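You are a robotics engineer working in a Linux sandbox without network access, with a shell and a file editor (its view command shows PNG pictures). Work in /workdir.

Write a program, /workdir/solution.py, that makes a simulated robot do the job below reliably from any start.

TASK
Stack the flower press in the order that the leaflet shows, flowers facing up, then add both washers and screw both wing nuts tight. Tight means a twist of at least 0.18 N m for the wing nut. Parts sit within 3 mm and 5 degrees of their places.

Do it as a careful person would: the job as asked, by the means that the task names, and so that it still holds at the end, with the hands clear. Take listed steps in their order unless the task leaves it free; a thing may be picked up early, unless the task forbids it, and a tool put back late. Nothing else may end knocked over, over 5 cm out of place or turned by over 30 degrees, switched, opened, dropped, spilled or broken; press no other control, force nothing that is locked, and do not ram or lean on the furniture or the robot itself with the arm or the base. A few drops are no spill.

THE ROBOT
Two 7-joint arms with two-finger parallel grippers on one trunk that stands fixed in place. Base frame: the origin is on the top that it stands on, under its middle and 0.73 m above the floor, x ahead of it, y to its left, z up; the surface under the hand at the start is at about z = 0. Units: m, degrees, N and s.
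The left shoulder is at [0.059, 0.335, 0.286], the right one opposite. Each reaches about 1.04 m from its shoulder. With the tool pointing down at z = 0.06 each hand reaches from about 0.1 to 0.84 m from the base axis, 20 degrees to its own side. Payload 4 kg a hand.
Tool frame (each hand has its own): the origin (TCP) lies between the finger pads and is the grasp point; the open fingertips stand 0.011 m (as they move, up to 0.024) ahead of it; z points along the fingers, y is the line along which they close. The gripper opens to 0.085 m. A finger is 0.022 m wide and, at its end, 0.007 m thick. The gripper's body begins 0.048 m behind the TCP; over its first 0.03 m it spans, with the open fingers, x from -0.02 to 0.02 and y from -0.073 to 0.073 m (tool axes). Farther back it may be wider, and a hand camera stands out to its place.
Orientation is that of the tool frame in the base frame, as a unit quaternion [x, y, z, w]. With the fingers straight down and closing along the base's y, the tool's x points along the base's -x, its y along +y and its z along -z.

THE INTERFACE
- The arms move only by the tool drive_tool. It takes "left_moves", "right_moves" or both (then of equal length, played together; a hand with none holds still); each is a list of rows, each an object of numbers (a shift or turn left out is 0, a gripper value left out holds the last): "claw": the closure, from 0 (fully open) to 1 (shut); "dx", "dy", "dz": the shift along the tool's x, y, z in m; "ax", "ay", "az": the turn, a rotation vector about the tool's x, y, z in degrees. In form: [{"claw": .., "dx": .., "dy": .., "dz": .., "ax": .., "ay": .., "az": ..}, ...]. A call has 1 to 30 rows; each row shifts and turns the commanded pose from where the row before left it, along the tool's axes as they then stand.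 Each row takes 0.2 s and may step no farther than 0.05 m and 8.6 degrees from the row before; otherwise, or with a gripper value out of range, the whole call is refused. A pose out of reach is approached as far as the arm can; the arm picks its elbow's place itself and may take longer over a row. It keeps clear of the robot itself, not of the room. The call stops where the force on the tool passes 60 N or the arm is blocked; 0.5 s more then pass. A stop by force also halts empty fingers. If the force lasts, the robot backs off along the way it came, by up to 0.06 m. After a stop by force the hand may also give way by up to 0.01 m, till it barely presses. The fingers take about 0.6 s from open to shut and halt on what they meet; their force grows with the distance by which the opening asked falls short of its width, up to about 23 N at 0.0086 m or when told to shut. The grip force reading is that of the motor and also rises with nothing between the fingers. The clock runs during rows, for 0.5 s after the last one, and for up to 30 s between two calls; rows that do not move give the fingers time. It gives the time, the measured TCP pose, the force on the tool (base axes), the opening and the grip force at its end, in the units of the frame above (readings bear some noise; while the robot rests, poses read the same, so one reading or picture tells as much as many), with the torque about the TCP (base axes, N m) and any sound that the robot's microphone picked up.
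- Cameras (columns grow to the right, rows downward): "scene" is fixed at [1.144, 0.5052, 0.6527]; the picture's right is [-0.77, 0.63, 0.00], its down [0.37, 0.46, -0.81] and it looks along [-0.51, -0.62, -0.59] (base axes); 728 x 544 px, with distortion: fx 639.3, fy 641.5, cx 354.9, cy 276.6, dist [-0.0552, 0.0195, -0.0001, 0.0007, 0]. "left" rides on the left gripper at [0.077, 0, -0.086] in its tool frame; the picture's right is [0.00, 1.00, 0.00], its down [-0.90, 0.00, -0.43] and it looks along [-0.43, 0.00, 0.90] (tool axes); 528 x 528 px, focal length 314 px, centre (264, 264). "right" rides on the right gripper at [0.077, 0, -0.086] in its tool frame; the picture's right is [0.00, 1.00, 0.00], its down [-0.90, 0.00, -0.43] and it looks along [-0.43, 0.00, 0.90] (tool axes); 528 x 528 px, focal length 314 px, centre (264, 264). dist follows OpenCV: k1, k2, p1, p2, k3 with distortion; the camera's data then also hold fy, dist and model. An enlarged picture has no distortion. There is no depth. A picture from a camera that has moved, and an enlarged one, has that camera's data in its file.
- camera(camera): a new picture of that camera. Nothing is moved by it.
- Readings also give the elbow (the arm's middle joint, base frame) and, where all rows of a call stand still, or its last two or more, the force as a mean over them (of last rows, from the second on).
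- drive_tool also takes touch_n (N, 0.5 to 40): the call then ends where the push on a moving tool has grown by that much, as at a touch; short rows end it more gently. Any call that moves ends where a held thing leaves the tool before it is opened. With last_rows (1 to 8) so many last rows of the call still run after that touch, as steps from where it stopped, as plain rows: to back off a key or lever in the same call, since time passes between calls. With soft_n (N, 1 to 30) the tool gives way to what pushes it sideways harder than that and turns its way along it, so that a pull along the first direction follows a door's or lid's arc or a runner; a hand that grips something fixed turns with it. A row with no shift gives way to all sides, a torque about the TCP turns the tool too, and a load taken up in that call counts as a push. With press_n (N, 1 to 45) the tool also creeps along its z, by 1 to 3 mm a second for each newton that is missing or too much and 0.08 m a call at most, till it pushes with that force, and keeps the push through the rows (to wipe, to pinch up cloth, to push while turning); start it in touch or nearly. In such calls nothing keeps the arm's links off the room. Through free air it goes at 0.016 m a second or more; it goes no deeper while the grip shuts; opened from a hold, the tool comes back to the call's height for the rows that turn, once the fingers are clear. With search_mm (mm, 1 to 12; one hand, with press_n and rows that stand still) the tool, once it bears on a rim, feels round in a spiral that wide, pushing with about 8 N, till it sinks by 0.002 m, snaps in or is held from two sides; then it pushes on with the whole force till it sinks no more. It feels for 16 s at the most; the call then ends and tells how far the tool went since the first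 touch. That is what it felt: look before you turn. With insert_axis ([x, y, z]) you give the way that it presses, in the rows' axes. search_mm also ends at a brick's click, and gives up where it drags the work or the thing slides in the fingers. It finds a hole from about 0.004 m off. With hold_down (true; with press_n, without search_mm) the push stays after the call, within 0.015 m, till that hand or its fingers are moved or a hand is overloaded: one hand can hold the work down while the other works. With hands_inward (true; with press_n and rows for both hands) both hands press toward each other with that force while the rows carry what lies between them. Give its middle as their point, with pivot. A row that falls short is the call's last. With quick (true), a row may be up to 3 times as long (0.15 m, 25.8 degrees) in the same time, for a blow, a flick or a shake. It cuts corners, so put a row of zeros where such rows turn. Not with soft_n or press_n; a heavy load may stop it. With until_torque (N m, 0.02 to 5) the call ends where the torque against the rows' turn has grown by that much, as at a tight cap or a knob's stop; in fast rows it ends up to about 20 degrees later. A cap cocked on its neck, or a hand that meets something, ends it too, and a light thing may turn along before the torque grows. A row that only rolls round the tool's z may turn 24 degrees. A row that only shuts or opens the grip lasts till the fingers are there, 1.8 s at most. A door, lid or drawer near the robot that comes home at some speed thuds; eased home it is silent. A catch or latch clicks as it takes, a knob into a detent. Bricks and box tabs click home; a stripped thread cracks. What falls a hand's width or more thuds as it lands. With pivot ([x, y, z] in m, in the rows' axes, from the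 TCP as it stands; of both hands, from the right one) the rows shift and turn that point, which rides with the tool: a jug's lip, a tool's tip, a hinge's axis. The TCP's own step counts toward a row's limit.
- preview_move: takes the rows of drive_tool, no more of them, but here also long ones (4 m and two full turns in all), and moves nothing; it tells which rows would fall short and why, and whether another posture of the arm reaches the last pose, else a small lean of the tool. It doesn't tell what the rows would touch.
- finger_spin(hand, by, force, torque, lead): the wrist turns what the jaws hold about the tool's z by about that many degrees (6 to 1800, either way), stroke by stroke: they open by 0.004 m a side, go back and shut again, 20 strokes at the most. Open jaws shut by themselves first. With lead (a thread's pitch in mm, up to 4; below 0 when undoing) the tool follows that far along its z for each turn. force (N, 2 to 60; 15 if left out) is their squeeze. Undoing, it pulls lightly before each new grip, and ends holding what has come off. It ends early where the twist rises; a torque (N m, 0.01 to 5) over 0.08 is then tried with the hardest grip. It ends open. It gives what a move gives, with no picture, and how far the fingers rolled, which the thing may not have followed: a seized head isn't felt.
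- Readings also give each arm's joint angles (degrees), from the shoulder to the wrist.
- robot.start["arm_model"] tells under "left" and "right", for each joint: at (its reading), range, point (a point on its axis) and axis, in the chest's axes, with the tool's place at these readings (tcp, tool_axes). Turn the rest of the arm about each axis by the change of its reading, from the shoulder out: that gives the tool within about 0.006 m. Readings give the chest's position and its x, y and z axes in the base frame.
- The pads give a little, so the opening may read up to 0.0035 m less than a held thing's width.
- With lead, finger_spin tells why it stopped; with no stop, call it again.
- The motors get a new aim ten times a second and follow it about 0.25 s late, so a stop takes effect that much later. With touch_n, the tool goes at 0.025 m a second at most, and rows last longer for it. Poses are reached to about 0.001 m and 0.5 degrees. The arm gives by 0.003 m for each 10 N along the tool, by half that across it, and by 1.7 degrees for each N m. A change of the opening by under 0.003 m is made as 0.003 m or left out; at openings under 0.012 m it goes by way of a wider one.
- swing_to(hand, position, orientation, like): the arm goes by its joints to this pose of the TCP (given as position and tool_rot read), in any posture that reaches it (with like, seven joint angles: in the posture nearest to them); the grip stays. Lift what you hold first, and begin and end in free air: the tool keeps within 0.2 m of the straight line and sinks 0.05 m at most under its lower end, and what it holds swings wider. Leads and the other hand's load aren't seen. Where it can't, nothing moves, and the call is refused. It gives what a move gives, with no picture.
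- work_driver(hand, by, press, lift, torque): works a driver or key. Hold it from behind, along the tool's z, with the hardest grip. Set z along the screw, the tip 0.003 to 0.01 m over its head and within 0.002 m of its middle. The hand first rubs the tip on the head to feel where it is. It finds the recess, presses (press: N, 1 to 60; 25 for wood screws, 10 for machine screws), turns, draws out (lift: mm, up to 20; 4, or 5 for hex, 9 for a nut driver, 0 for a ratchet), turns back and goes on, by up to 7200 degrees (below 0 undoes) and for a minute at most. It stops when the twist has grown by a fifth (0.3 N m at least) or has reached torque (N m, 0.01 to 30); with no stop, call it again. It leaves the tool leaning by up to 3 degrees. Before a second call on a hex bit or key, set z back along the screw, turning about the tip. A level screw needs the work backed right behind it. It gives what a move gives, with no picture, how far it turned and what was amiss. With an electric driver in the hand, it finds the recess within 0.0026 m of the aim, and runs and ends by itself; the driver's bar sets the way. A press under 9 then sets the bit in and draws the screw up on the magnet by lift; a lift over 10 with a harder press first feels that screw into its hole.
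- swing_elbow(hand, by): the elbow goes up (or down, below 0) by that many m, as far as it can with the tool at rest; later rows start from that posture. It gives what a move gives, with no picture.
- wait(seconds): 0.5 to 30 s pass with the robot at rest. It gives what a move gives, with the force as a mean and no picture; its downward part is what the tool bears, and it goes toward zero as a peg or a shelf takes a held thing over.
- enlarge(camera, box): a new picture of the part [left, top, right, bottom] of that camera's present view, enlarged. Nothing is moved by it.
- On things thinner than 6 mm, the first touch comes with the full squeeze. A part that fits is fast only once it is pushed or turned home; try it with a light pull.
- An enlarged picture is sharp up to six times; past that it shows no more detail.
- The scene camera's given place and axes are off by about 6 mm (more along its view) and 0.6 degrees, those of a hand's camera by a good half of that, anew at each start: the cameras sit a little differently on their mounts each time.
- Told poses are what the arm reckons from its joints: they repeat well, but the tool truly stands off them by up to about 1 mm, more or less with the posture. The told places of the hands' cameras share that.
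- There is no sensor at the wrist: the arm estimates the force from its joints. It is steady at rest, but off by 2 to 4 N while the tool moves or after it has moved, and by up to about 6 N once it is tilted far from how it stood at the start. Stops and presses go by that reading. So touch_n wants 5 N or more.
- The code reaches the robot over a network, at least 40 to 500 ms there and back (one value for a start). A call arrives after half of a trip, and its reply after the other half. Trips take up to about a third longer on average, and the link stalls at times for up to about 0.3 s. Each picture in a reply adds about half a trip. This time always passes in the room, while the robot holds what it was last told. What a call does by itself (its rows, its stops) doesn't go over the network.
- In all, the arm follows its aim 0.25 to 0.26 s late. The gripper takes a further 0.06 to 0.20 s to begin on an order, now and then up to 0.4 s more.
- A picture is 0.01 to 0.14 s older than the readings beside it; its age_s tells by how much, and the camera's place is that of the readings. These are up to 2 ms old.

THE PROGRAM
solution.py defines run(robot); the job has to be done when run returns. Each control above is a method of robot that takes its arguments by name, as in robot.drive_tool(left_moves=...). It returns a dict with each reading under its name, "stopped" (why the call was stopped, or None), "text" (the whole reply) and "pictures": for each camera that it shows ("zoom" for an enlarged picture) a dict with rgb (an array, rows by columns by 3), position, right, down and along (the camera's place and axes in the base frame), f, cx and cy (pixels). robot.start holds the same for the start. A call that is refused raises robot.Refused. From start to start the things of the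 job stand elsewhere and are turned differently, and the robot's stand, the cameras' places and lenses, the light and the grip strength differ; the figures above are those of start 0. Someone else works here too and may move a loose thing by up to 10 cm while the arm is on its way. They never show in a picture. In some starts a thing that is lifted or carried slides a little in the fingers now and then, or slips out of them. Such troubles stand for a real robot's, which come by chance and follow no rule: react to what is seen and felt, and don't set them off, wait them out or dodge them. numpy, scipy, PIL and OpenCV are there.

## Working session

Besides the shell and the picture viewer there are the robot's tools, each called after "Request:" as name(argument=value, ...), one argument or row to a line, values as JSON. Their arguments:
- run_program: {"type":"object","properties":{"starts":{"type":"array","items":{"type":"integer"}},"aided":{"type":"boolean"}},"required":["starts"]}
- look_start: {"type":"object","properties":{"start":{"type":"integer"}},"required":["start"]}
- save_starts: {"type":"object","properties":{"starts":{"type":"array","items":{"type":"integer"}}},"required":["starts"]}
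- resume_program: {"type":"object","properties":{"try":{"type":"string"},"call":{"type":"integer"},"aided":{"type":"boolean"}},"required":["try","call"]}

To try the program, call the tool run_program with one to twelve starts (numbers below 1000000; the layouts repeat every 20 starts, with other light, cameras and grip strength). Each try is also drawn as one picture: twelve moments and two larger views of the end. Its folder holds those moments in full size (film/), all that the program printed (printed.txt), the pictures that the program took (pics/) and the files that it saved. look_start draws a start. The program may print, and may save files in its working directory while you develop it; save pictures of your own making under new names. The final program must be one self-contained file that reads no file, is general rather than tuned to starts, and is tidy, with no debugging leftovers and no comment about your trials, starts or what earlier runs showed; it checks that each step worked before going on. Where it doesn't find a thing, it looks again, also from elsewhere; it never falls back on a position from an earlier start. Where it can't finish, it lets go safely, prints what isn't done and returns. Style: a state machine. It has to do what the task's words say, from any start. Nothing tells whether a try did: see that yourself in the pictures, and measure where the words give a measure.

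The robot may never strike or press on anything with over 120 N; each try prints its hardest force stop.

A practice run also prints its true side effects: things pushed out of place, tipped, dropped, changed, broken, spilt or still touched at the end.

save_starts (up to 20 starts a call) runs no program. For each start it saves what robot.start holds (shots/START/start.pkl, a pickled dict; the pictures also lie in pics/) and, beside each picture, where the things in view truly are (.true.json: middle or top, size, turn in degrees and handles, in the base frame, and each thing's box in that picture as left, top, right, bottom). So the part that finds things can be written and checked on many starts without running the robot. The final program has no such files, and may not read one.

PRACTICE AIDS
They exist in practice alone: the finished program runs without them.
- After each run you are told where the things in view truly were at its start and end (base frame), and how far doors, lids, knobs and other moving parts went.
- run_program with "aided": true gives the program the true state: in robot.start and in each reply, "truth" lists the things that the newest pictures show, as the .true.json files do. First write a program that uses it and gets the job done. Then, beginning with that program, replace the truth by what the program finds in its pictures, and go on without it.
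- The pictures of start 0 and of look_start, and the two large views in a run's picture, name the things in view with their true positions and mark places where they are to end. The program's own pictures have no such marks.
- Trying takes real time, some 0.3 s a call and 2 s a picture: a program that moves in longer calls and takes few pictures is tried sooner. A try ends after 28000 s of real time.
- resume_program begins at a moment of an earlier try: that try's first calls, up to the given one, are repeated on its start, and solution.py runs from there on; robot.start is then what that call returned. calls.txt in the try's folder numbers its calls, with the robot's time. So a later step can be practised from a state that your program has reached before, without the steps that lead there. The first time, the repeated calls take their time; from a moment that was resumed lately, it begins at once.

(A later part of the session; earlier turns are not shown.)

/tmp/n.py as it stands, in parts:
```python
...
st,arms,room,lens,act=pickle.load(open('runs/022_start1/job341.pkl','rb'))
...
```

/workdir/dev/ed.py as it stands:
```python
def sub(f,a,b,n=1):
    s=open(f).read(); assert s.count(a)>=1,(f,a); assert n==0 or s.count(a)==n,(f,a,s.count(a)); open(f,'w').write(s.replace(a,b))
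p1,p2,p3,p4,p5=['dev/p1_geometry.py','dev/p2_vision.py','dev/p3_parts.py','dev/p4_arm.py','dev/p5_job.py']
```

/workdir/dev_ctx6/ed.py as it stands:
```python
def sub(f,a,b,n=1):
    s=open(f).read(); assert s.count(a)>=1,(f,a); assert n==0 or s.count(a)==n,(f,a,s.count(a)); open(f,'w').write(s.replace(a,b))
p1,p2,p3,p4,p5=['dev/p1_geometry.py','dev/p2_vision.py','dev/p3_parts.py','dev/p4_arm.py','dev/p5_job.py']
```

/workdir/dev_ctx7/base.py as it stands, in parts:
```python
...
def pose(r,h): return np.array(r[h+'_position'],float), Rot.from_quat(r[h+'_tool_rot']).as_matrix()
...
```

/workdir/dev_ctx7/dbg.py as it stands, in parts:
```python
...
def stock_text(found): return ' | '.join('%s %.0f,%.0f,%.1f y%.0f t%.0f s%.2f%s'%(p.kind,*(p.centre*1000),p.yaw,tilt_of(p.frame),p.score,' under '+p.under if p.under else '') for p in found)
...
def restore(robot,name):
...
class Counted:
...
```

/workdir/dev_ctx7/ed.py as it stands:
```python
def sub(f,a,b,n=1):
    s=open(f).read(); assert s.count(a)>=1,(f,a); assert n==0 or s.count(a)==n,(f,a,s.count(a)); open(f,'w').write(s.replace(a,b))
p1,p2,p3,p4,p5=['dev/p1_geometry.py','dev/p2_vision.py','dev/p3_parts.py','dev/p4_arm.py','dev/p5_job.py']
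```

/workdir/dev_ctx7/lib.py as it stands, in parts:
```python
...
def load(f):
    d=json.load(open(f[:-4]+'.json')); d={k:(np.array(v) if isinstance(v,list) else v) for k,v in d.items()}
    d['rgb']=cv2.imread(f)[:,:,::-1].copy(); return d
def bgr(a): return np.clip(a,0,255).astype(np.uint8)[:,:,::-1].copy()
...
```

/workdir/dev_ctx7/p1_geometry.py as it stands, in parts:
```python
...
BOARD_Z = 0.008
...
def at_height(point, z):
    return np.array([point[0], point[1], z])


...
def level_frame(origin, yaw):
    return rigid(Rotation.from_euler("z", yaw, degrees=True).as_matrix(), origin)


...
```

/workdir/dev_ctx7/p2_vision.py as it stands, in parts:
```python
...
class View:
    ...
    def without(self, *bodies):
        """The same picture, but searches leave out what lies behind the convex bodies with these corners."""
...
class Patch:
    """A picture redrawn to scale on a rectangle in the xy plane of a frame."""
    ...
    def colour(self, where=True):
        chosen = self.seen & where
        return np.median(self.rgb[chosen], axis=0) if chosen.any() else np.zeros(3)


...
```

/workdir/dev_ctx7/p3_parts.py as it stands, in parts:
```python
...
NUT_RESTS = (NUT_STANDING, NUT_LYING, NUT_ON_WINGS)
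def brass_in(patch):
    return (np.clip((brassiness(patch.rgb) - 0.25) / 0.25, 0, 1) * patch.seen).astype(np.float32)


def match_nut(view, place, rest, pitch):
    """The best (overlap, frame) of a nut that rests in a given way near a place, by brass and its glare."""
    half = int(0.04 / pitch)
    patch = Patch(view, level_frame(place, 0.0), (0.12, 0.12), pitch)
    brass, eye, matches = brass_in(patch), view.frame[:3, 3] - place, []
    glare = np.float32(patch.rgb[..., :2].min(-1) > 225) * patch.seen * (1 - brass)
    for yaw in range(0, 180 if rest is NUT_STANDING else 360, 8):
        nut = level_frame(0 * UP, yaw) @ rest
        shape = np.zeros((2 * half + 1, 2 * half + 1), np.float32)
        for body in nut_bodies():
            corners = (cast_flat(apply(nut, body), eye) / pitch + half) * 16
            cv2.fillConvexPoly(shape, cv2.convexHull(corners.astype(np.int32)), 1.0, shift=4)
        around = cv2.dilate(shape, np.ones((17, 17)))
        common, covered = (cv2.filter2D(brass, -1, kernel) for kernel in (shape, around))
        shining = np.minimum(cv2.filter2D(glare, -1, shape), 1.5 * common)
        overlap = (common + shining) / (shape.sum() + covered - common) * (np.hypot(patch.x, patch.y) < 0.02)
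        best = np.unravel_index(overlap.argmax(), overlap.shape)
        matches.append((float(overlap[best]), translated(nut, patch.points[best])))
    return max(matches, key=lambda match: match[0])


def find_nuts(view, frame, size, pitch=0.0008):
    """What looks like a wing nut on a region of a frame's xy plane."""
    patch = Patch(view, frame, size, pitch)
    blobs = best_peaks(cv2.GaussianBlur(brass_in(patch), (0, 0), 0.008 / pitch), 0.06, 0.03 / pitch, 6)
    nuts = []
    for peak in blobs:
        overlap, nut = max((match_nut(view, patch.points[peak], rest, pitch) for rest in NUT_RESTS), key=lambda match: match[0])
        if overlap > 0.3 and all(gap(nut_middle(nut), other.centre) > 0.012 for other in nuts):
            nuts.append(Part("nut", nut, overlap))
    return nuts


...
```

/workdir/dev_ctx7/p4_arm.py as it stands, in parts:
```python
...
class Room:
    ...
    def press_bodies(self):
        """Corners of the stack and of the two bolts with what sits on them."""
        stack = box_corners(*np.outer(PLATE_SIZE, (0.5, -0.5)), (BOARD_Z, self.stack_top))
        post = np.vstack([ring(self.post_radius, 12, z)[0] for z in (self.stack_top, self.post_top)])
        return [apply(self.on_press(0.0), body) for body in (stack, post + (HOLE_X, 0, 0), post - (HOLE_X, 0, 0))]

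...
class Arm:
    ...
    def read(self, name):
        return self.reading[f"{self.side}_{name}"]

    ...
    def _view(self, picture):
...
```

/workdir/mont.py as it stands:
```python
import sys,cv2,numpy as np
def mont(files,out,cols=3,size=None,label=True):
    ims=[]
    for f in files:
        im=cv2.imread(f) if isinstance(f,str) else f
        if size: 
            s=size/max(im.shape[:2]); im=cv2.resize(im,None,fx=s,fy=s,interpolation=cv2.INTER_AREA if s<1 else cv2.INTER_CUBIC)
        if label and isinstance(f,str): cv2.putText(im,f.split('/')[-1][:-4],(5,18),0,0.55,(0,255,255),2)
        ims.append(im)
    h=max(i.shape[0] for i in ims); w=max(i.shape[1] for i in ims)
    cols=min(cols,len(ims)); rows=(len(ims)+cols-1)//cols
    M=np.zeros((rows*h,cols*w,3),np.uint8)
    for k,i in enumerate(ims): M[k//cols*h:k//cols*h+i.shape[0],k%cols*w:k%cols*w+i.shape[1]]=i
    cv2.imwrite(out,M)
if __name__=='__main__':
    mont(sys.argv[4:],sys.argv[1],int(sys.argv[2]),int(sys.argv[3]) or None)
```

```bash
cd /workdir && cut -c1-200 runs/026_start2/printed.txt | grep -v "^     q " | sed -n '/STEP DONE 12/,$p' | grep -v "stroke \[" | head -150; sed -n 1,12p runs/026_start2/calls.txt; tail -3 runs/026_start2/calls.txt; ls runs/026_start2 runs/026_start2/pics | head -150
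```

```text
     STEP DONE 12 job391.pkl
> search ('nut', 1) t 526.2 n 391 cpu 14
     plan right [  0.485  -0.09    0.258 360.      0.   ] 0.688
     stock nut 479,-252,17.0 y144 t0 s0.62 | nut 474,-1,15.2 y42 t119 s0.56
> take_nut ('nut', 1) t 528.3 n 393 cpu 17
     plan right [  0.479  -0.252   0.116 324.      0.   ] 1.306
     stock nut 479,-254,14.7 y-30 t90 s0.55
     nut [ 0.477 -0.252  0.012] -24.172 90.159 0.307 0.912
     plan right [ 0.479 -0.248  0.116 65.879  0.   ] 1.224
> stand_nut ('nut', 1) t 545.2 n 401 cpu 22
     wedged r p [ 479.6 -247.5   37.8] [66.   0.1] err [0.8 0.7 0.7] F [-0.6, 2.0, 3.3] w 0.0129  
> take_nut ('nut', 1) t 552.7 n 407 cpu 22
     plan right [ 0.479 -0.248  0.116 65.879  0.   ] 1.249
     stock nut 487,-239,17.0 y48 t0 s0.41
     nut [ 0.487 -0.237  0.017] 43.464 1.108 0.008 0.961
     plan right [ 0.487 -0.237  0.116 43.464  0.   ] 1.092
> lift_nut ('nut', 1) t 563.5 n 416 cpu 25
     grasp r p [ 486.  -237.9   34.4] [43.4 -0. ] err [-0.5 -0.2 -0.6] F [0.0, 0.8, 0.7] w 0.0136  
> start_nut ('nut', 1) t 566.3 n 418 cpu 25
     plan right [ 0.474 -0.188  0.126 80.     0.   ] 0.691
     bolt [0.068 0.27 ]
     in hand [-0.3  0.1  0.2] [-0.3 -0.1  0.3] 1.0
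     stop r p [ 478.7 -160.    97.9] [80.3  0. ] err [-0.3 -0.1  5.3] F [0.1, 1.1, 0.2] w 0.0136 stopped in row 1 (right hand): the force on the tool changed by as much as was asked; the  
     nut on the bolt [ 0.279  0.035 -2.499]
     started r p [ 479.4 -158.6   97.3] [-100.    -0.2] err [-0.1  0.2  3.4] F [-1.8, 1.1, 6.3] w 0.0136  
> screw_nut ('nut', 1) t 582.0 n 427 cpu 25
     nut on bolt [0.161 0.56  5.942] 79.702 0.64
     plan right [ 0.479 -0.159  0.122 79.702  0.   ] 0.7
> screw_nut ('nut', 1) t 619.8 n 442 cpu 26
     nut on bolt [0.327 0.407 3.393] 101.738 0.987
     plan right [  0.48   -0.158   0.122 101.738   0.   ] 0.694
> screw_nut ('nut', 1) t 656.9 n 457 cpu 27
     nut on bolt [ 0.124 -1.204  1.742] 123.007 1.122
     plan right [  0.48   -0.16    0.122 123.007   0.   ] 0.695
> screw_nut ('nut', 1) t 677.7 n 466 cpu 28
     nut on bolt [ 0.287 -0.399  0.99 ] 143.691 1.08
     plan right [  0.48   -0.16    0.122 143.691   0.   ] 0.695
     bear [ 0.228 -0.71  -7.026] [-3.2, -2.1, 15.7]
     bear [ -0.93   -0.995 -11.525] [-4.6, -2.8, 24.4]
     bear [ -1.845  -1.564 -13.625] [-4.2, -2.1, 28.5]
     bear [ -2.541  -1.972 -13.325] [-0.7, -1.6, 25.9]
     [ 480.2 -159.4   89.2] az 121 F [-1.5, -2.2, 26.9] Tz 0.10 w 13.6 [([0.416, -0.172, 0.041], -169.0), ([0.48, -0.159, 0.075], -58.0)] 
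     [ 480.3 -159.3   89.1] az 99 F [-2.1, -1.0, 27.7] Tz -0.06 w 13.6 [([0.416, -0.172, 0.041], -169.0), ([0.48, -0.159, 0.075], -80.0)] 
     [ 480.4 -159.4   89.1] az 76 F [-3.0, -1.2, 25.9] Tz 0.14 w 13.6 [([0.416, -0.172, 0.041], -169.0), ([0.48, -0.159, 0.075], -102.0)] 
     [ 480.5 -159.5   89. ] az 54 F [-2.9, -0.8, 25.5] Tz 0.06 w 13.6 [([0.416, -0.172, 0.041], -169.0), ([0.481, -0.159, 0.075], -125.0)] 
     [ 480.6 -159.6   89. ] az 31 F [-2.7, -0.5, 25.2] Tz 0.07 w 13.6 [([0.416, -0.172, 0.041], -169.0), ([0.481, -0.159, 0.075], -147.0)] 
     [ 480.7 -159.7   89. ] az 9 F [-2.7, -0.5, 25.6] Tz 0.05 w 13.6 [([0.416, -0.172, 0.041], -169.0), ([0.481, -0.159, 0.075], -169.0)] 
     [ 480.6 -159.7   89. ] az -14 F [-3.5, -0.3, 26.1] Tz -0.08 w 13.6 [([0.416, -0.172, 0.041], -169.0), ([0.481, -0.159, 0.075], 169.0)] 
     [ 480.7 -159.9   89. ] az -36 F [-2.8, -0.5, 25.8] Tz 0.02 w 13.6 [([0.416, -0.172, 0.041], -169.0), ([0.481, -0.159, 0.075], 147.0)] 
> screw_nut ('nut', 1) t 698.0 n 483 cpu 28
     nut on bolt [0.634 0.571 0.467] 147.069 0.171
     plan right [  0.481  -0.159   0.122 147.069   0.   ] 0.699
     bear [-0.596 -0.073 -6.736] [-2.4, -3.4, 15.0]
     bear [ -1.134  -0.847 -11.735] [-4.2, -3.0, 22.9]
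     bear [ -2.015  -1.369 -14.435] [-3.0, -4.1, 29.9]
     bear [ -2.643  -2.153 -13.234] [-0.5, -2.0, 25.4]
     [ 481.1 -159.4   89.2] az 125 F [-1.1, -2.1, 26.8] Tz -0.01 w 13.6 [([0.416, -0.172, 0.041], -169.0), ([0.481, -0.159, 0.075], 125.0)] 
     [ 480.9 -159.5   89.1] az 102 F [-1.7, -2.3, 26.8] Tz -0.05 w 13.6 [([0.416, -0.172, 0.041], -169.0), ([0.481, -0.159, 0.075], 103.0)] 
     [ 480.8 -159.6   89.1] az 80 F [-4.6, -1.5, 26.0] Tz 0.08 w 13.6 [([0.416, -0.172, 0.041], -169.0), ([0.481, -0.159, 0.074], 81.0)] 
     bear [ -3.221  -2.4   -14.234] [-3.8, -2.4, 27.6]
     [ 480.3 -159.8   88.9] az 57 F [-2.9, -1.1, 27.5] Tz 0.05 w 13.6 [([0.416, -0.172, 0.041], -169.0), ([0.481, -0.159, 0.074], 58.0)] 
     [ 480.3 -159.6   88.9] az 34 F [-4.4, -1.5, 27.1] Tz 0.09 w 13.6 [([0.416, -0.172, 0.041], -169.0), ([0.481, -0.159, 0.074], 36.0)] 
     bear [ -3.632  -2.564 -14.533] [-3.8, -0.9, 28.3]
     [ 480.3 -159.5   88.8] az 12 F [-3.8, 0.6, 28.3] Tz 0.15 w 13.6 [([0.416, -0.172, 0.041], -169.0), ([0.481, -0.159, 0.074], 15.0)] 
     [ 480.5 -159.4   88.8] az -10 F [-2.6, 2.9, 28.8] Tz -0.15 w 13.6 [([0.416, -0.172, 0.041], -169.0), ([0.481, -0.159, 0.074], -6.0)] 
     [ 481.7 -160.    88.8] az -33 F [-0.8, 1.3, 28.4] Tz -0.17 w 12.9 [([0.416, -0.172, 0.041], -169.0), ([0.481, -0.159, 0.074], -15.0)] 
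> screw_nut ('nut', 1) t 718.7 n 502 cpu 29
     nut on bolt [0.5   0.414 0.263] 164.991 1.083
     plan right [  0.481  -0.159   0.122 164.991   0.   ] 0.695
     bear [-0.145  0.001 -6.436] [-2.5, -0.9, 13.0]
     bear [ -0.611  -0.181 -11.236] [-3.9, -2.4, 24.1]
     [ 481.3 -159.    89.1] az 143 F [-2.8, -2.9, 23.0] Tz 0.30 w 13.6 [([0.417, -0.171, 0.041], -169.0), ([0.481, -0.159, 0.074], -36.0)] 
     bear [ -1.278  -0.653 -14.036] [-4.2, -3.6, 29.2]
     bear [ -2.006  -1.404 -13.337] [-1.2, -1.3, 26.0]
     [ 481.2 -159.1   88.9] az 120 F [-1.9, -2.2, 26.3] Tz 0.28 w 13.6 [([0.417, -0.171, 0.041], -169.0), ([0.482, -0.159, 0.074], -57.0)] 
     [ 481.1 -159.3   88.9] az 98 F [-4.4, -1.1, 26.8] Tz 0.02 w 13.3 [([0.417, -0.171, 0.041], -169.0), ([0.482, -0.159, 0.074], -71.0)] 
     bear [ -2.686  -1.22  -13.837] [-2.9, -0.5, 28.1]
     [ 480.9 -159.3   88.9] az 75 F [-4.1, -1.4, 26.7] Tz 0.07 w 12.9 [([0.417, -0.171, 0.041], -169.0), ([0.482, -0.159, 0.074], -83.0)] 
     bear [ -3.392  -1.621 -14.737] [-3.2, -0.6, 27.8]
     [ 480.9 -159.3   88.9] az 52 F [-2.8, -0.1, 28.2] Tz 0.08 w 12.2 [([0.417, -0.171, 0.041], -169.0), ([0.482, -0.159, 0.074], -105.0)] 
     [ 480.9 -159.3   88.8] az 30 F [-2.6, -0.5, 28.7] Tz -0.10 w 12.2 [([0.417, -0.171, 0.041], -169.0), ([0.482, -0.159, 0.074], -127.0)] 
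     [ 481.  -159.2   88.8] az 8 F [-3.0, 0.4, 29.2] Tz 0.06 w 12.2 [([0.417, -0.17, 0.041], -170.0), ([0.482, -0.159, 0.074], -149.0)] 
     [ 481.1 -159.    88.7] az -15 F [-3.2, 2.3, 30.5] Tz 0.10 w 12.2 [([0.417, -0.17, 0.041], -170.0), ([0.482, -0.159, 0.074], -172.0)] 
> screw_nut ('nut', 1) t 739.5 n 521 cpu 30
     nut on bolt [0.449 0.132 0.105] 7.625 1.151
     plan right [  0.482  -0.159   0.122 187.625   0.   ] 0.632
     bear [ 0.554 -0.746 -7.636] [-2.2, -3.1, 14.5]
     bear [ -0.166  -1.211 -10.836] [-2.9, -2.0, 21.5]
     bear [ -0.722  -1.59  -14.635] [-3.3, -1.9, 28.1]
     [ 482.7 -158.6   88.6] az 165 F [-2.8, -4.0, 28.1] Tz 0.15 w 12.9 [([0.417, -0.17, 0.041], -170.0), ([0.482, -0.158, 0.074], -178.0)] 
     bear [ -2.443  -2.283 -14.435] [-2.3, -2.6, 28.5]
     [ 482.6 -159.    88.6] az 143 F [-2.5, -2.3, 28.7] Tz 0.26 w 12.2 [([0.417, -0.169, 0.041], -170.0), ([0.482, -0.158, 0.074], 165.0)] 
     [ 482.7 -158.3   88.6] az 123 F [-2.6, -2.2, 27.9] Tz 1.48 w 15.3 [([0.417, -0.167, 0.041], -173.0), ([0.483, -0.158, 0.074], 153.0)] 
     [ 485.2 -163.9   86.9] az 99 F [1.9, -7.6, 24.0] Tz 0.88 w 22.8 [([0.417, -0.167, 0.041], -173.0), ([0.482, -0.159, 0.074], 153.0)] 
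> check_nut ('nut', 1) t 755.7 n 535 cpu 31
     nut on bolt [ 0.518 -0.804 -0.271] 153.024 1.69
     STEP DONE 13 job536.pkl
> locate_press ('nut', -1) t 755.7 n 536 cpu 32
     plan right [  0.418  -0.176   0.258 180.      0.   ] 0.698
     press [ 0.417 -0.167  0.064] 6.28
     stock nut 472,-1,14.7 y50 t90 s0.67
> take_nut ('nut', -1) t 758.0 n 538 cpu 33
     plan right [  0.468   0.002   0.116 140.      0.   ] 1.361
     stock nut 473,-2,14.7 y42 t90 s0.69
     nut [ 0.473 -0.001  0.014] 44.682 90.676 0.306 0.892
     plan right [  0.469   0.002   0.116 134.9     0.   ] 1.389
> stand_nut ('nut', -1) t 769.4 n 547 cpu 35
     stop r p [468.2   1.1  35.6] [135.   -0.2] err [-0.8 -0.6 -1.5] F [0.1, 0.8, 0.4] w 0.0177 stopped in row 1 (right hand): the held thing left the tool; the commanded pose is now the 
     wedged r p [468.5   1.6  36.4] [135.1  -0.2] err [0.3 0.5 0.8] F [-0.5, 0.8, 3.0] w 0.0129  
> take_nut ('nut', -1) t 777.2 n 553 cpu 35
     plan right [  0.469   0.002   0.116 134.9     0.   ] 1.39
     stock 
> search ('nut', -1) t 778.5 n 555 cpu 35
     plan right [  0.473  -0.001   0.258 180.      0.   ] 0.689
     stock nut 460,13,17.0 y16 t0 s0.47
> take_nut ('nut', -1) t 781.1 n 557 cpu 39
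     plan right [  0.46    0.013   0.116 106.      0.   ] -0.051
     stock 
> search ('nut', -1) t 787.7 n 559 cpu 40
     plan right [  0.46    0.013   0.258 180.      0.   ] 0.681
     stock nut 460,14,17.0 y176 t0 s0.42
> take_nut ('nut', -1) t 791.5 n 561 cpu 43
     plan right [  0.46    0.014   0.116 446.      0.   ] -0.105
     stock 
Setback: the nut is not where it was seen.
> recover ('nut', -1) t 798.0 n 563 cpu 46
> revisit_press ('nut', -1) t 801.8 n 564 cpu 46
     plan right [  0.351  -0.174   0.122 180.      0.   ] 0.676
> screw_nut ('nut', -1) t 804.9 n 565 cpu 46
     bolt [-0.31  -0.889]
> search ('nut', -1) t 804.9 n 567 cpu 46
     plan right [  0.46    0.014   0.258 180.      0.   ] 0.699
     stock nut 461,14,17.0 y176 t0 s0.44
> take_nut ('nut', -1) t 807.7 n 569 cpu 49
     plan left [  0.461   0.014   0.116 266.      0.   ] -0.113
     stock nut 460,13,17.0 y88 t0 s0.36
     nut [0.46  0.013 0.017] 102.808 1.0 -0.013 0.921
     plan left [  0.46    0.013   0.116 282.808   0.   ] 1.113
> lift_nut ('nut', -1) t 828.9 n 577 cpu 52
     grasp l p [459.5  13.3  34.9] [-77.4  -0. ] err [-0.7 -0.2 -0.2] F [-1.8, -1.1, 0.0] w 0.0136  
> start_nut ('nut', -1) t 831.8 n 579 cpu 52
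     plan left [  0.326  -0.161   0.127 330.      0.   ] 0.719
     bolt [-0.559 -0.02 ]
     in hand [ 0.7  0.5 -0.2] [-0.6 -1.7  0.1] 1.0
     stop l p [ 350.9 -175.7   98. ] [-30.    0.6] err [-0.7 -0.5  5.8] F [-0.7, -1.7, -0.3] w 0.0136 stopped in row 1 (left hand): the force on the tool changed by as much as was asked; the c 
     nut on the bolt [ 0.945 -0.205 -2.899]
     started l p [ 351.2 -175.8   97.2] [150.1   0.1] err [-0.  -0.8  3.2] F [1.8, -2.3, 3.0] w 0.0136  
> screw_nut ('nut', -1) t 849.3 n 590 cpu 53
     nut on bolt [-0.383  0.086  4.562] 149.203 0.318
     plan left [  0.35   -0.175   0.122 329.203   0.   ] 0.731
1 0.8 s drive_tool
2 4.9 s swing_to
3 6.1 s drive_tool
4 10.5 s swing_to
5 10.6 s camera
6 12.6 s drive_tool
7 13.5 s drive_tool
8 13.6 s camera
9 14.7 s enlarge
10 18.2 s drive_tool
11 18.3 s camera
12 26.5 s drive_tool
752 1118.7 s drive_tool
753 1124.1 s drive_tool
754 1130.7 s swing_to
runs/026_start2:
calls.txt
emb.pkl
film
film.png
job301.pkl
job323.pkl
job345.pkl
job367.pkl
job391.pkl
job536.pkl
job719.pkl
job751.pkl
pics
printed.txt
solution.py

runs/026_start2/pics:
291_left.json
291_left.png
294_left.json
294_left.png
297_right.json
297_right.png
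299_right.json
299_right.png
303_left.json
303_left.png
316_left.json
316_left.png
318_left.json
318_left.png
325_left.json
325_left.png
326_zoom.json
326_zoom.png
327_zoom.json
327_zoom.png
328_zoom.json
328_zoom.png
335_left.json
335_left.png
339_left.json
339_left.png
344_right.json
344_right.png
350_right.json
350_right.png
351_zoom.json
351_zoom.png
352_zoom.json
352_zoom.png
353_zoom.json
353_zoom.png
359_right.json
359_right.png
363_right.json
363_right.png
366_left.json
366_left.png
373_left.json
373_left.png
374_zoom.json
374_zoom.png
375_zoom.json
375_zoom.png
376_zoom.json
376_zoom.png
377_zoom.json
377_zoom.png
382_left.json
382_left.png
386_left.json
386_left.png
388_left.json
388_left.png
390_left.json
390_left.png
391_zoom.json
391_zoom.png
400_zoom.json
400_zoom.png
405_zoom.json
405_zoom.png
409_zoom.json
409_zoom.png
413_right.json
413_right.png
415_right.json
415_right.png
416_zoom.json
416_zoom.png
425_zoom.json
425_zoom.png
430_zoom.json
430_zoom.png
434_zoom.json
434_zoom.png
436_right.json
436_right.png
438_right.json
438_right.png
439_zoom.json
439_zoom.png
453_right.json
453_right.png
454_zoom.json
454_zoom.png
464_zoom.json
464_zoom.png
465_zoom.json
465_zoom.png
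473_zoom.json
473_zoom.png
489_zoom.json
489_zoom.png
505_zoom.json
505_zoom.png
515_zoom.json
515_zoom.png
532_zoom.json
532_zoom.png
552_zoom.json
552_zoom.png
571_zoom.json
571_zoom.png
586_zoom.json
586_zoom.png
588_right.json
588_right.png
590_right.json
590_right.png
591_zoom.json
591_zoom.png
605_right.json
605_right.png
608_right.json
608_right.png
610_right.json
610_right.png
612_right.json
612_right.png
614_right.json
614_right.png
617_zoom.json
617_zoom.png
618_zoom.json
618_zoom.png
620_right.json
620_right.png
```

```bash
cd /workdir && ls runs/026_start2/pics/*.png | sed -n 50,80p; cat /tmp/l.py | head -40; python mont.py /tmp/m.png 3 528 runs/026_start2/pics/{605_right,608_right,610_right,612_right,614_right,620_right}.png
```

```text
runs/026_start2/pics/505_zoom.png
runs/026_start2/pics/515_zoom.png
runs/026_start2/pics/532_zoom.png
runs/026_start2/pics/552_zoom.png
runs/026_start2/pics/571_zoom.png
runs/026_start2/pics/586_zoom.png
runs/026_start2/pics/588_right.png
runs/026_start2/pics/590_right.png
runs/026_start2/pics/591_zoom.png
runs/026_start2/pics/605_right.png
runs/026_start2/pics/608_right.png
runs/026_start2/pics/610_right.png
runs/026_start2/pics/612_right.png
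runs/026_start2/pics/614_right.png
runs/026_start2/pics/617_zoom.png
runs/026_start2/pics/618_zoom.png
runs/026_start2/pics/620_right.png
runs/026_start2/pics/623_left.png
runs/026_start2/pics/624_zoom.png
runs/026_start2/pics/633_zoom.png
runs/026_start2/pics/634_zoom.png
runs/026_start2/pics/643_zoom.png
runs/026_start2/pics/659_zoom.png
runs/026_start2/pics/675_zoom.png
runs/026_start2/pics/683_zoom.png
runs/026_start2/pics/703_zoom.png
runs/026_start2/pics/721_zoom.png
runs/026_start2/pics/741_zoom.png
runs/026_start2/pics/761_zoom.png
runs/026_start2/pics/776_zoom.png
runs/026_start2/pics/778_left.png
exec(open('dev/lib.py').read())
class R: start=None
job=restore(R,'runs/025_start2/job257.pkl')
def armview(job,f,opening=0.07):
    a=job.arms[0 if 'left' in f else 1]; a.reading=dict(a.reading); a.reading[a.side+'_gripper_width']=opening
    return a._view(load(f))
for n in ('300_left','302_left','304_left','294_right'):
    v=armview(job,'runs/025_start2/pics/%s.png'%n)
    bc=board_colour_in(v,job.room.board)
    fr=level_frame((0.356,-0.349,0.0295),-96.)
    fr,s=fit_plate(v,fr,(0.01, 0.01, 0.015, 0.08, 0.1, 0.05))
    whole=Patch(v,fr,(0.152,0.048),0.001); margin = whole.seen & ((np.abs(whole.y) > 0.019) | (np.abs(whole.x) > 0.056))
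    g=whole.colour(margin); r=log_colour(g)-log_colour(bc)
    print(n,bc,g,'r-g %.2f g-b %.2f'%(r[0]-r[1],r[1]-r[2]),fr[:3,3],s,name_plate(v,fr,bc))
    for z in (0.018,0.027):
        patch, score, yaws = outline_scores(v, PLATE_EDGE, level_frame((0.356,-0.349,z),0.), (0.26,0.26), 0.002, np.arange(0.0, 180.0, 2.0))
        print('  ',z,[(patch.points[p][:2].round(3).tolist(),int(yaws[p]),round(float(score[p]),2),name_plate(v,level_frame(patch.points[p],yaws[p]),bc)[0]) for p in best_peaks(score,0.5,10,5)])
    print('  ',stock_text(measure_plates(v,np.array([0.356,-0.349,0]),0.26,(0.018,0.027),job.room.board)))
```

View /tmp/m.png

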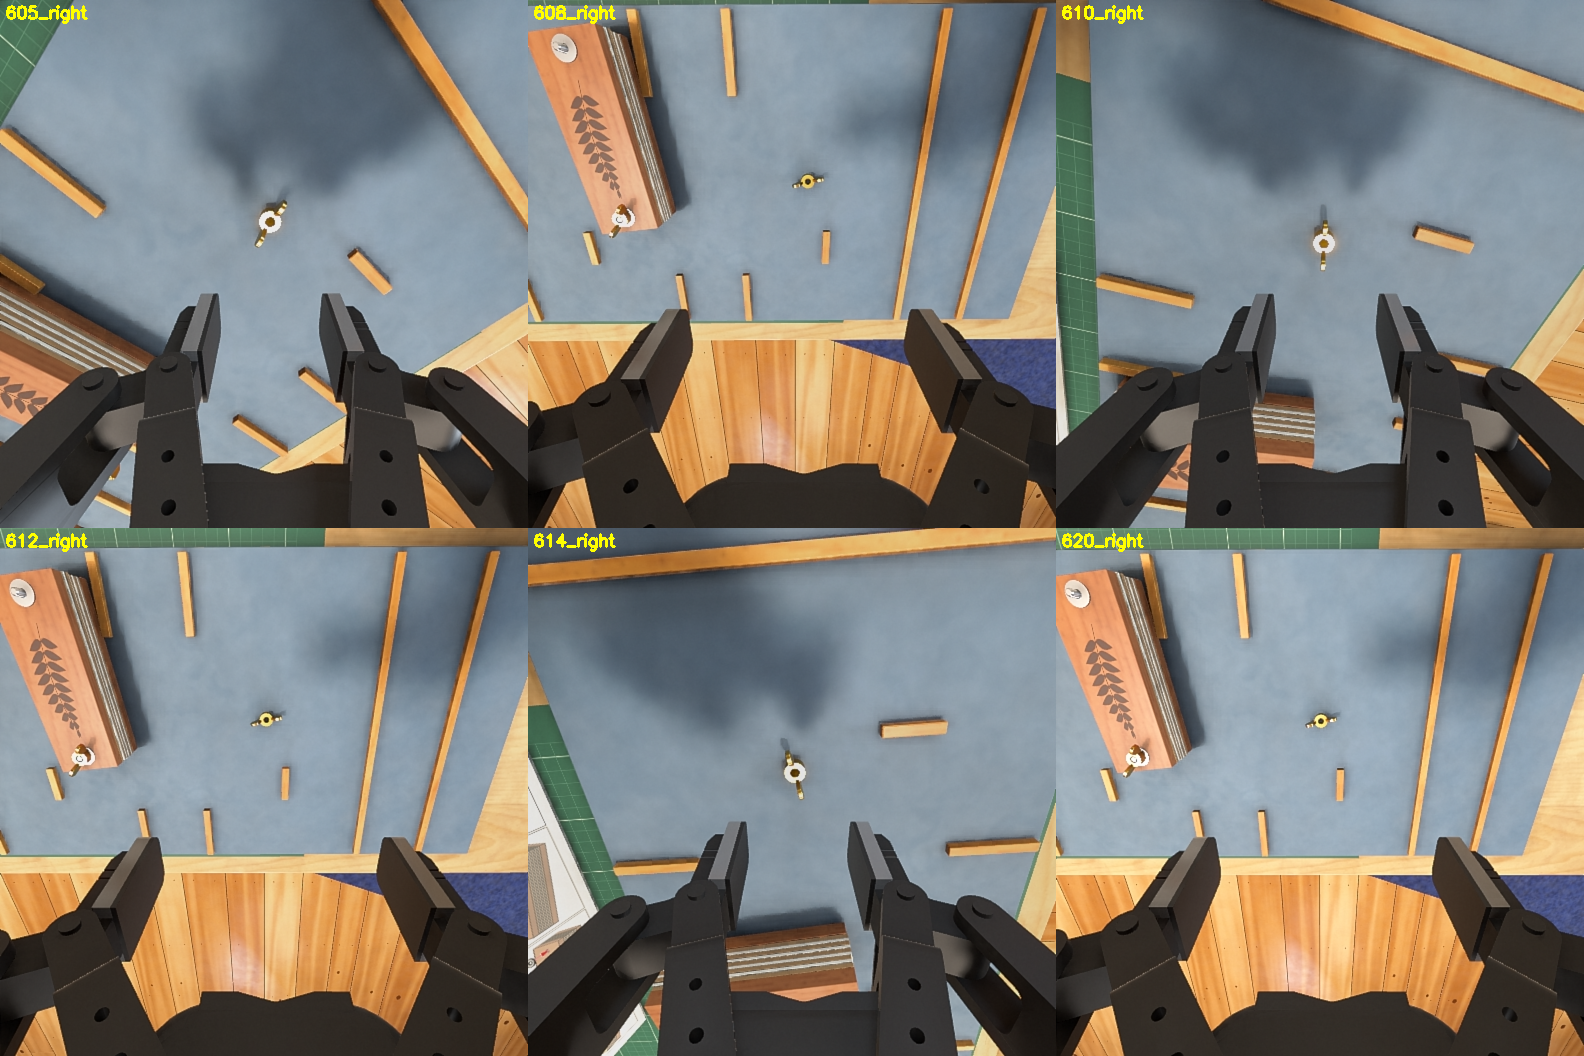

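```bash
cd /workdir && cat /tmp/n.py | head -40; cat > /tmp/sn.py <<'E'
exec(open('dev/lib.py').read())
class R: start=None
job=restore(R,'runs/026_start2/job391.pkl')
def armview(job,f,opening=0.042):
    a=job.arms[0 if 'left' in f else 1]; a.reading=dict(a.reading); a.reading[a.side+'_gripper_width']=opening
    return a._view(load(f))
ims=[]
for n in ('605_right','610_right','614_right','623_left','608_right','415_right'):
    v=armview(job,'runs/026_start2/pics/%s.png'%n)
    c=np.array([0.46,0.013,BOARD_Z])
    p=Patch(v,level_frame(c,0.),(0.06,0.06),0.0008)
    b=brass_in(p)
    print(n,cv2.GaussianBlur(b,(0,0),10).max(),[round(match_nut(v,c,r,0.0008)[0],2) for r in NUT_RESTS],p.rgb[p.rgb.sum(-1)>np.percentile(p.rgb.sum(-1),99)].mean(0),stock_text(find_nuts(v,level_frame(c,0.),(0.26,0.26))))
    ims.append(np.vstack([cv2.resize(bgr(p.rgb),(260,260),interpolation=cv2.INTER_NEAREST),cv2.resize(bgr(np.dstack([b]*3)*255),(260,260),interpolation=cv2.INTER_NEAREST)]))
cv2.imwrite('/tmp/m.png',np.hstack(ims))
E
python /tmp/sn.py
```

```text
exec(open('dev/lib.py').read())
st,arms,room,lens,act=pickle.load(open('runs/022_start1/job341.pkl','rb'))
P='runs/022_start1/pics/'
def hv(name,opening,arm):
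    a=Arm.__new__(Arm); a.__dict__.update(arm); a.reading={a.side+'_gripper_width':opening}
    return a._view(load(P+name+'.png'))
for n,k,o,spot in (('386_right',1,.085,(.392,.203)),('388_right',1,.042,(.43,.1)),('402_right',1,.042,(.43,.1)),('562_right',1,.085,(.7,-.1)),('578_right',1,.042,(.57,-.12)),('623_left',0,.028,(.543,-.095)),('625_left',0,.085,(.543,-.095)),('630_right',1,.028,(.543,-.095)),('634_left',0,.028,(.543,-.095)),('638_left',0,.028,(.543,-.095))):
    v=hv(n,o,arms[k]); print(n,stock_text(find_nuts(v,level_frame((*spot,BOARD_Z),0),(.5,.5))))
ims=[]
for n,k,top in (('421',1,(.5016,.0993)),('437',1,(.5013,.0993)),('464',1,(.5014,.0997)),('520',1,(.502,.1)),('544',1,(.503,.102)),('549',0,(.503,.102)),('559',0,(.502,.107))):
    v=hv(n+'_zoom',.042,arms[k]); top=at_height(top,BOLT_TOP_Z); seat=0.0656
    for z in np.linspace(seat, BOLT_TOP_Z - 0.002, 3):
        overlap, nut = match_nut(v, at_height(top, z), NUT_STANDING, 0.0006)
        o=[]
        for place in (nut[:3, 3], at_height(top, z)):
            frame, support = fit_nut(v, rigid(nut[:3, :3], place), (0.0015, 0.0015, 0.003, 0.01, 0.01, 0.15))
            o.append('%s t%.1f s%.2f'%((frame[:3,3]*1000).round(1),tilt_of(frame),support))
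            if z==seat and len(o)==1: save_shown('/tmp/x%s.png'%n); ims.append('/tmp/x%s.png'%n)
        print(n,round(z,4),'ov %.2f'%overlap,(nut[:3,3]*1000).round(1),*o)
mont(ims,'v/a.png',4,400)
605_right 0.060466677 [0.25, 0.18, 0.17] [237.4254 236.1626 235.2324] 
610_right 0.057387922 [0.25, 0.14, 0.15] [227.5957 225.8139 225.0669] 
614_right 0.053722426 [0.25, 0.15, 0.16] [228.5272 227.2354 223.1109] 
623_left 0.22558768 [0.36, 0.23, 0.23] [156.9151 158.5083 149.8265] nut 459,12,17.0 y88 t0 s0.36
608_right 0.26440415 [0.47, 0.27, 0.28] [219.8825 199.8112 126.115 ] nut 460,13,17.0 y16 t0 s0.47
415_right 0.0 [0.0, 0.0, 0.0] [139.593  153.3134 164.1971] 
```

View /tmp/m.png

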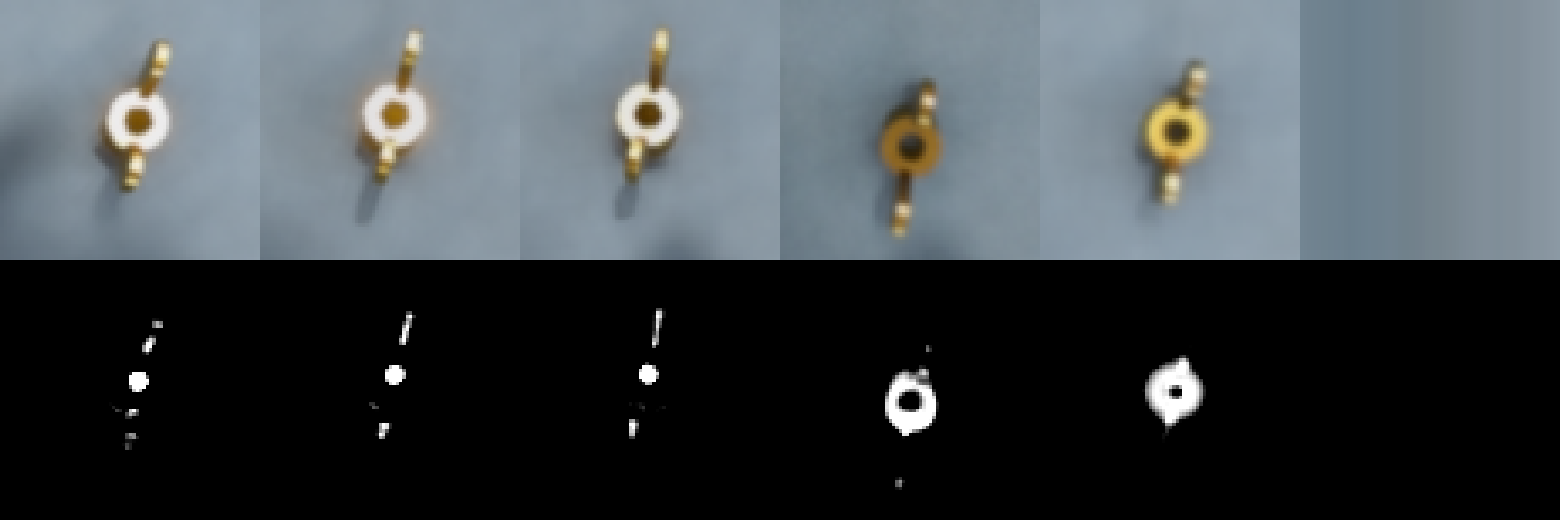

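```bash
cd /workdir && cat > /tmp/sn2.py <<'E'
exec(open('dev/lib.py').read())
class R: start=None
def armview(job,f,opening=0.042):
    a=job.arms[0 if 'left' in f else 1]; a.reading=dict(a.reading); a.reading[a.side+'_gripper_width']=opening
    return a._view(load(f))
job=restore(R,'runs/026_start2/job391.pkl')
for n in ('413_right','415_right','436_right','438_right','453_right','588_right','590_right','605_right','610_right','614_right','623_left','608_right'):
    v=armview(job,'runs/026_start2/pics/%s.png'%n)
    c=at_height(v.tool[:3,3],BOARD_Z)
    t=time.process_time()
    print(n,stock_text(find_nuts(v.without(*job.room.press_bodies()),level_frame(c,0.),(0.5,0.5))),'%.1fs'%(time.process_time()-t))
job=restore(R,'runs/022_start1/job341.pkl')
for n,o,spot in (('386_right',.085,(.392,.203)),('388_right',.042,(.43,.1)),('402_right',.042,(.43,.1)),('562_right',.085,(.7,-.1)),('578_right',.042,(.57,-.12)),('623_left',.028,(.543,-.095)),('625_left',.085,(.543,-.095)),('630_right',.028,(.543,-.095)),('634_left',.028,(.543,-.095)),('638_left',.028,(.543,-.095))):
    v=armview(job,'runs/022_start1/pics/%s.png'%n,o); print(n,stock_text(find_nuts(v.without(*job.room.press_bodies()),level_frame((*spot,BOARD_Z),0),(.5,.5))))
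E
python /tmp/sn2.py; python - <<'E'
exec(open('dev/ed.py').read())
sub(p3,'''    glare = np.float32(patch.rgb[..., :2].min(-1) > 225) * patch.seen * (1 - brass)
''','''    glare = np.float32(patch.rgb[..., :2].min(-1) > min(1.4 * patch.colour()[:2].min(), 215)) * patch.seen * (1 - brass)
''')
sub(p3,'shape), 1.5 * common)','shape), 3 * common)')
sub(p3,'0.008 / pitch), 0.06, 0.03 / pitch, 6)','0.008 / pitch), 0.03, 0.03 / pitch, 6)')
E
echo; python /tmp/sn2.py
```

```text
413_right nut 338,-540,15.2 y122 t119 s0.53 | nut 479,-255,14.7 y-38 t90 s0.42 | nut 362,-576,14.7 y-30 t90 s0.51 | nut 320,-570,14.7 y114 t90 s0.47 2.8s
415_right nut 478,-254,15.2 y-38 t119 s0.52 1.1s
436_right nut 479,-252,17.0 y144 t0 s0.62 | nut 473,-2,15.2 y42 t119 s0.56 3.3s
438_right nut 479,-254,14.7 y-30 t90 s0.55 3.4s
453_right nut 487,-239,17.0 y48 t0 s0.41 1.7s
588_right nut 472,-1,14.7 y50 t90 s0.67 0.6s
590_right nut 473,-3,14.7 y42 t90 s0.69 2.7s
605_right  1.7s
610_right  1.1s
614_right  2.7s
623_left nut 459,13,17.0 y80 t0 s0.36 1.6s
608_right nut 459,13,17.0 y16 t0 s0.46 3.3s
386_right nut 431,100,14.7 y90 t90 s0.68
388_right nut 432,100,15.2 y90 t119 s0.75
402_right nut 406,96,17.0 y8 t0 s0.49
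562_right nut 579,-115,15.2 y114 t119 s0.67 | nut 742,-350,17.0 y64 t0 s0.53
578_right nut 563,-126,17.0 y40 t0 s0.49 | nut 616,-202,17.0 y40 t0 s0.31
623_left nut 543,-94,17.0 y0 t0 s0.44
625_left nut 543,-93,17.0 y48 t0 s0.49
630_right nut 544,-95,17.0 y176 t0 s0.51
634_left nut 542,-94,17.0 y176 t0 s0.43
638_left nut 542,-93,17.0 y176 t0 s0.51

413_right nut 338,-540,15.2 y122 t119 s0.53 | nut 479,-254,14.7 y-38 t90 s0.47 | nut 362,-576,14.7 y-30 t90 s0.51 | nut 320,-570,14.7 y114 t90 s0.48 | nut 338,-330,17.0 y0 t0 s0.49 3.2s
415_right nut 478,-254,15.2 y-38 t119 s0.56 3.2s
436_right nut 479,-252,17.0 y144 t0 s0.62 | nut 474,-1,15.2 y42 t119 s0.57 3.3s
438_right nut 479,-254,14.7 y-30 t90 s0.59 | nut 360,-331,17.0 y176 t0 s0.40 | nut 538,-236,17.0 y0 t0 s0.34 3.3s
453_right nut 487,-239,17.0 y48 t0 s0.43 2.2s
588_right nut 472,-1,14.7 y50 t90 s0.67 | nut 481,11,15.2 y-134 t119 s0.36 2.2s
590_right nut 473,-3,14.7 y42 t90 s0.71 | nut 482,128,17.0 y0 t0 s0.31 | nut 452,128,17.0 y0 t0 s0.59 3.3s
605_right nut 478,128,17.0 y0 t0 s0.42 | nut 459,15,17.0 y112 t0 s0.38 | nut 448,128,17.0 y0 t0 s0.64 3.3s
610_right nut 446,129,17.0 y0 t0 s0.66 | nut 460,12,17.0 y104 t0 s0.46 3.2s
614_right nut 360,129,17.0 y0 t0 s0.60 | nut 453,129,17.0 y0 t0 s0.73 | nut 428,129,17.0 y0 t0 s0.62 | nut 459,12,17.0 y104 t0 s0.40 3.3s
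623_left nut 458,13,17.0 y88 t0 s0.37 3.3s
608_right nut 459,13,17.0 y16 t0 s0.47 | nut 347,128,17.0 y0 t0 s0.49 3.3s
386_right nut 431,100,14.7 y90 t90 s0.70 | nut 439,6,17.0 y40 t0 s0.31 | nut 243,185,17.0 y48 t0 s0.52 | nut 371,201,17.0 y40 t0 s0.63 | nut 330,160,17.0 y48 t0 s0.42
388_right nut 432,100,15.2 y90 t119 s0.82 | nut 432,-6,17.0 y40 t0 s0.51 | nut 440,3,17.0 y40 t0 s0.50
402_right nut 407,97,17.0 y8 t0 s0.52 | nut 434,-4,17.0 y40 t0 s0.51
562_right nut 579,-115,15.2 y114 t119 s0.70 | nut 742,-350,17.0 y64 t0 s0.53 | nut 482,-72,17.0 y48 t0 s0.53 | nut 616,-205,17.0 y40 t0 s0.65 | nut 691,-240,17.0 y48 t0 s0.37
578_right nut 563,-126,17.0 y40 t0 s0.50 | nut 615,-203,17.0 y40 t0 s0.60 | nut 494,-61,15.2 y-134 t119 s0.36 | nut 636,-183,17.0 y40 t0 s0.56
623_left nut 703,-113,15.2 y58 t119 s0.41 | nut 477,-74,17.0 y48 t0 s0.70 | nut 545,-94,17.0 y176 t0 s0.71
625_left nut 543,-93,17.0 y0 t0 s0.60 | nut 681,-1,17.0 y40 t0 s0.35 | nut 486,-66,17.0 y48 t0 s0.34
630_right nut 544,-95,17.0 y176 t0 s0.62 | nut 490,-61,17.0 y48 t0 s0.69 | nut 687,2,15.2 y34 t119 s0.55 | nut 632,-183,15.2 y42 t119 s0.50
634_left nut 708,-110,15.2 y42 t119 s0.50 | nut 477,-74,17.0 y40 t0 s0.66 | nut 544,-93,17.0 y176 t0 s0.69
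638_left nut 542,-93,17.0 y176 t0 s0.54
```

```bash
cd /workdir && python - <<'E'
exec(open('dev/ed.py').read())
sub(p3,'''    glare = np.float32(patch.rgb[..., :2].min(-1) > min(1.4 * patch.colour()[:2].min(), 215)) * patch.seen * (1 - brass)
''','''    glare = np.float32((patch.rgb[..., :2].min(-1) > 225) | (patch.rgb.min(-1) > 195)) * patch.seen * (1 - brass)
''')
sub(p3,'shape), 3 * common)','shape), 2.5 * common)')
sub(p3,'0.008 / pitch), 0.03, 0.03 / pitch, 6)','0.008 / pitch), 0.04, 0.03 / pitch, 6)')
E
python /tmp/sn2.py
```

```text
413_right nut 338,-540,15.2 y122 t119 s0.53 | nut 479,-255,14.7 y-38 t90 s0.42 | nut 362,-576,14.7 y-30 t90 s0.51 | nut 320,-570,14.7 y114 t90 s0.47 3.2s
415_right nut 478,-254,15.2 y-38 t119 s0.52 2.7s
436_right nut 479,-252,17.0 y144 t0 s0.62 | nut 473,-2,15.2 y42 t119 s0.56 3.3s
438_right nut 479,-254,14.7 y-30 t90 s0.55 3.1s
453_right nut 487,-239,17.0 y48 t0 s0.41 2.1s
588_right nut 472,-1,14.7 y50 t90 s0.67 1.6s
590_right nut 473,-3,14.7 y42 t90 s0.70 3.2s
605_right nut 459,15,17.0 y112 t0 s0.33 3.2s
610_right nut 460,12,17.0 y104 t0 s0.40 2.7s
614_right nut 459,12,17.0 y104 t0 s0.35 3.1s
623_left nut 459,13,17.0 y80 t0 s0.36 3.1s
608_right nut 459,13,17.0 y16 t0 s0.46 3.1s
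386_right nut 431,100,14.7 y90 t90 s0.68
388_right nut 432,100,15.2 y90 t119 s0.75
402_right nut 406,96,17.0 y8 t0 s0.49
562_right nut 579,-115,15.2 y114 t119 s0.67 | nut 742,-350,17.0 y64 t0 s0.53
578_right nut 563,-126,17.0 y40 t0 s0.49 | nut 616,-202,17.0 y40 t0 s0.31
623_left nut 543,-94,17.0 y0 t0 s0.50
625_left nut 543,-93,17.0 y48 t0 s0.49
630_right nut 544,-95,17.0 y176 t0 s0.51
634_left nut 544,-93,17.0 y176 t0 s0.54
638_left nut 542,-93,17.0 y176 t0 s0.51
```

```bash
cd /workdir && cat > res2.sh <<'E'
#!/bin/bash
# res2.sh runs/X/jobN.pkl CALL state [python code] : resume at any call from an earlier pickle
cd /workdir; ./emb.sh $1 >/dev/null
cat > /tmp/x.py <<P
def run(robot):
    job=restore(Counted(robot,$2),'emb.pkl')
    for a in job.arms:
        a.reading=robot.start; a.aim=a.frame; a.parked=a.pose[2]>0.35
    job.arm=min(job.arms,key=lambda a:a.pose[2])
    $4
    job.run(job.$3)
P
./build.sh dev/dbg.py dev/_emb.py /tmp/x.py; echo call $2
E
chmod +x res2.sh; sed -n 462,470p runs/026_start2/calls.txt; ./res2.sh runs/026_start2/job391.pkl 466 screw_nut "pass"
```

```text
462 668.0 s drive_tool
463 670.2 s drive_tool
464 673.0 s drive_tool
465 676.9 s drive_tool
466 677.7 s drive_tool
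467 677.8 s enlarge
468 679.8 s drive_tool
469 681.6 s drive_tool
470 682.4 s drive_tool
call 466
```

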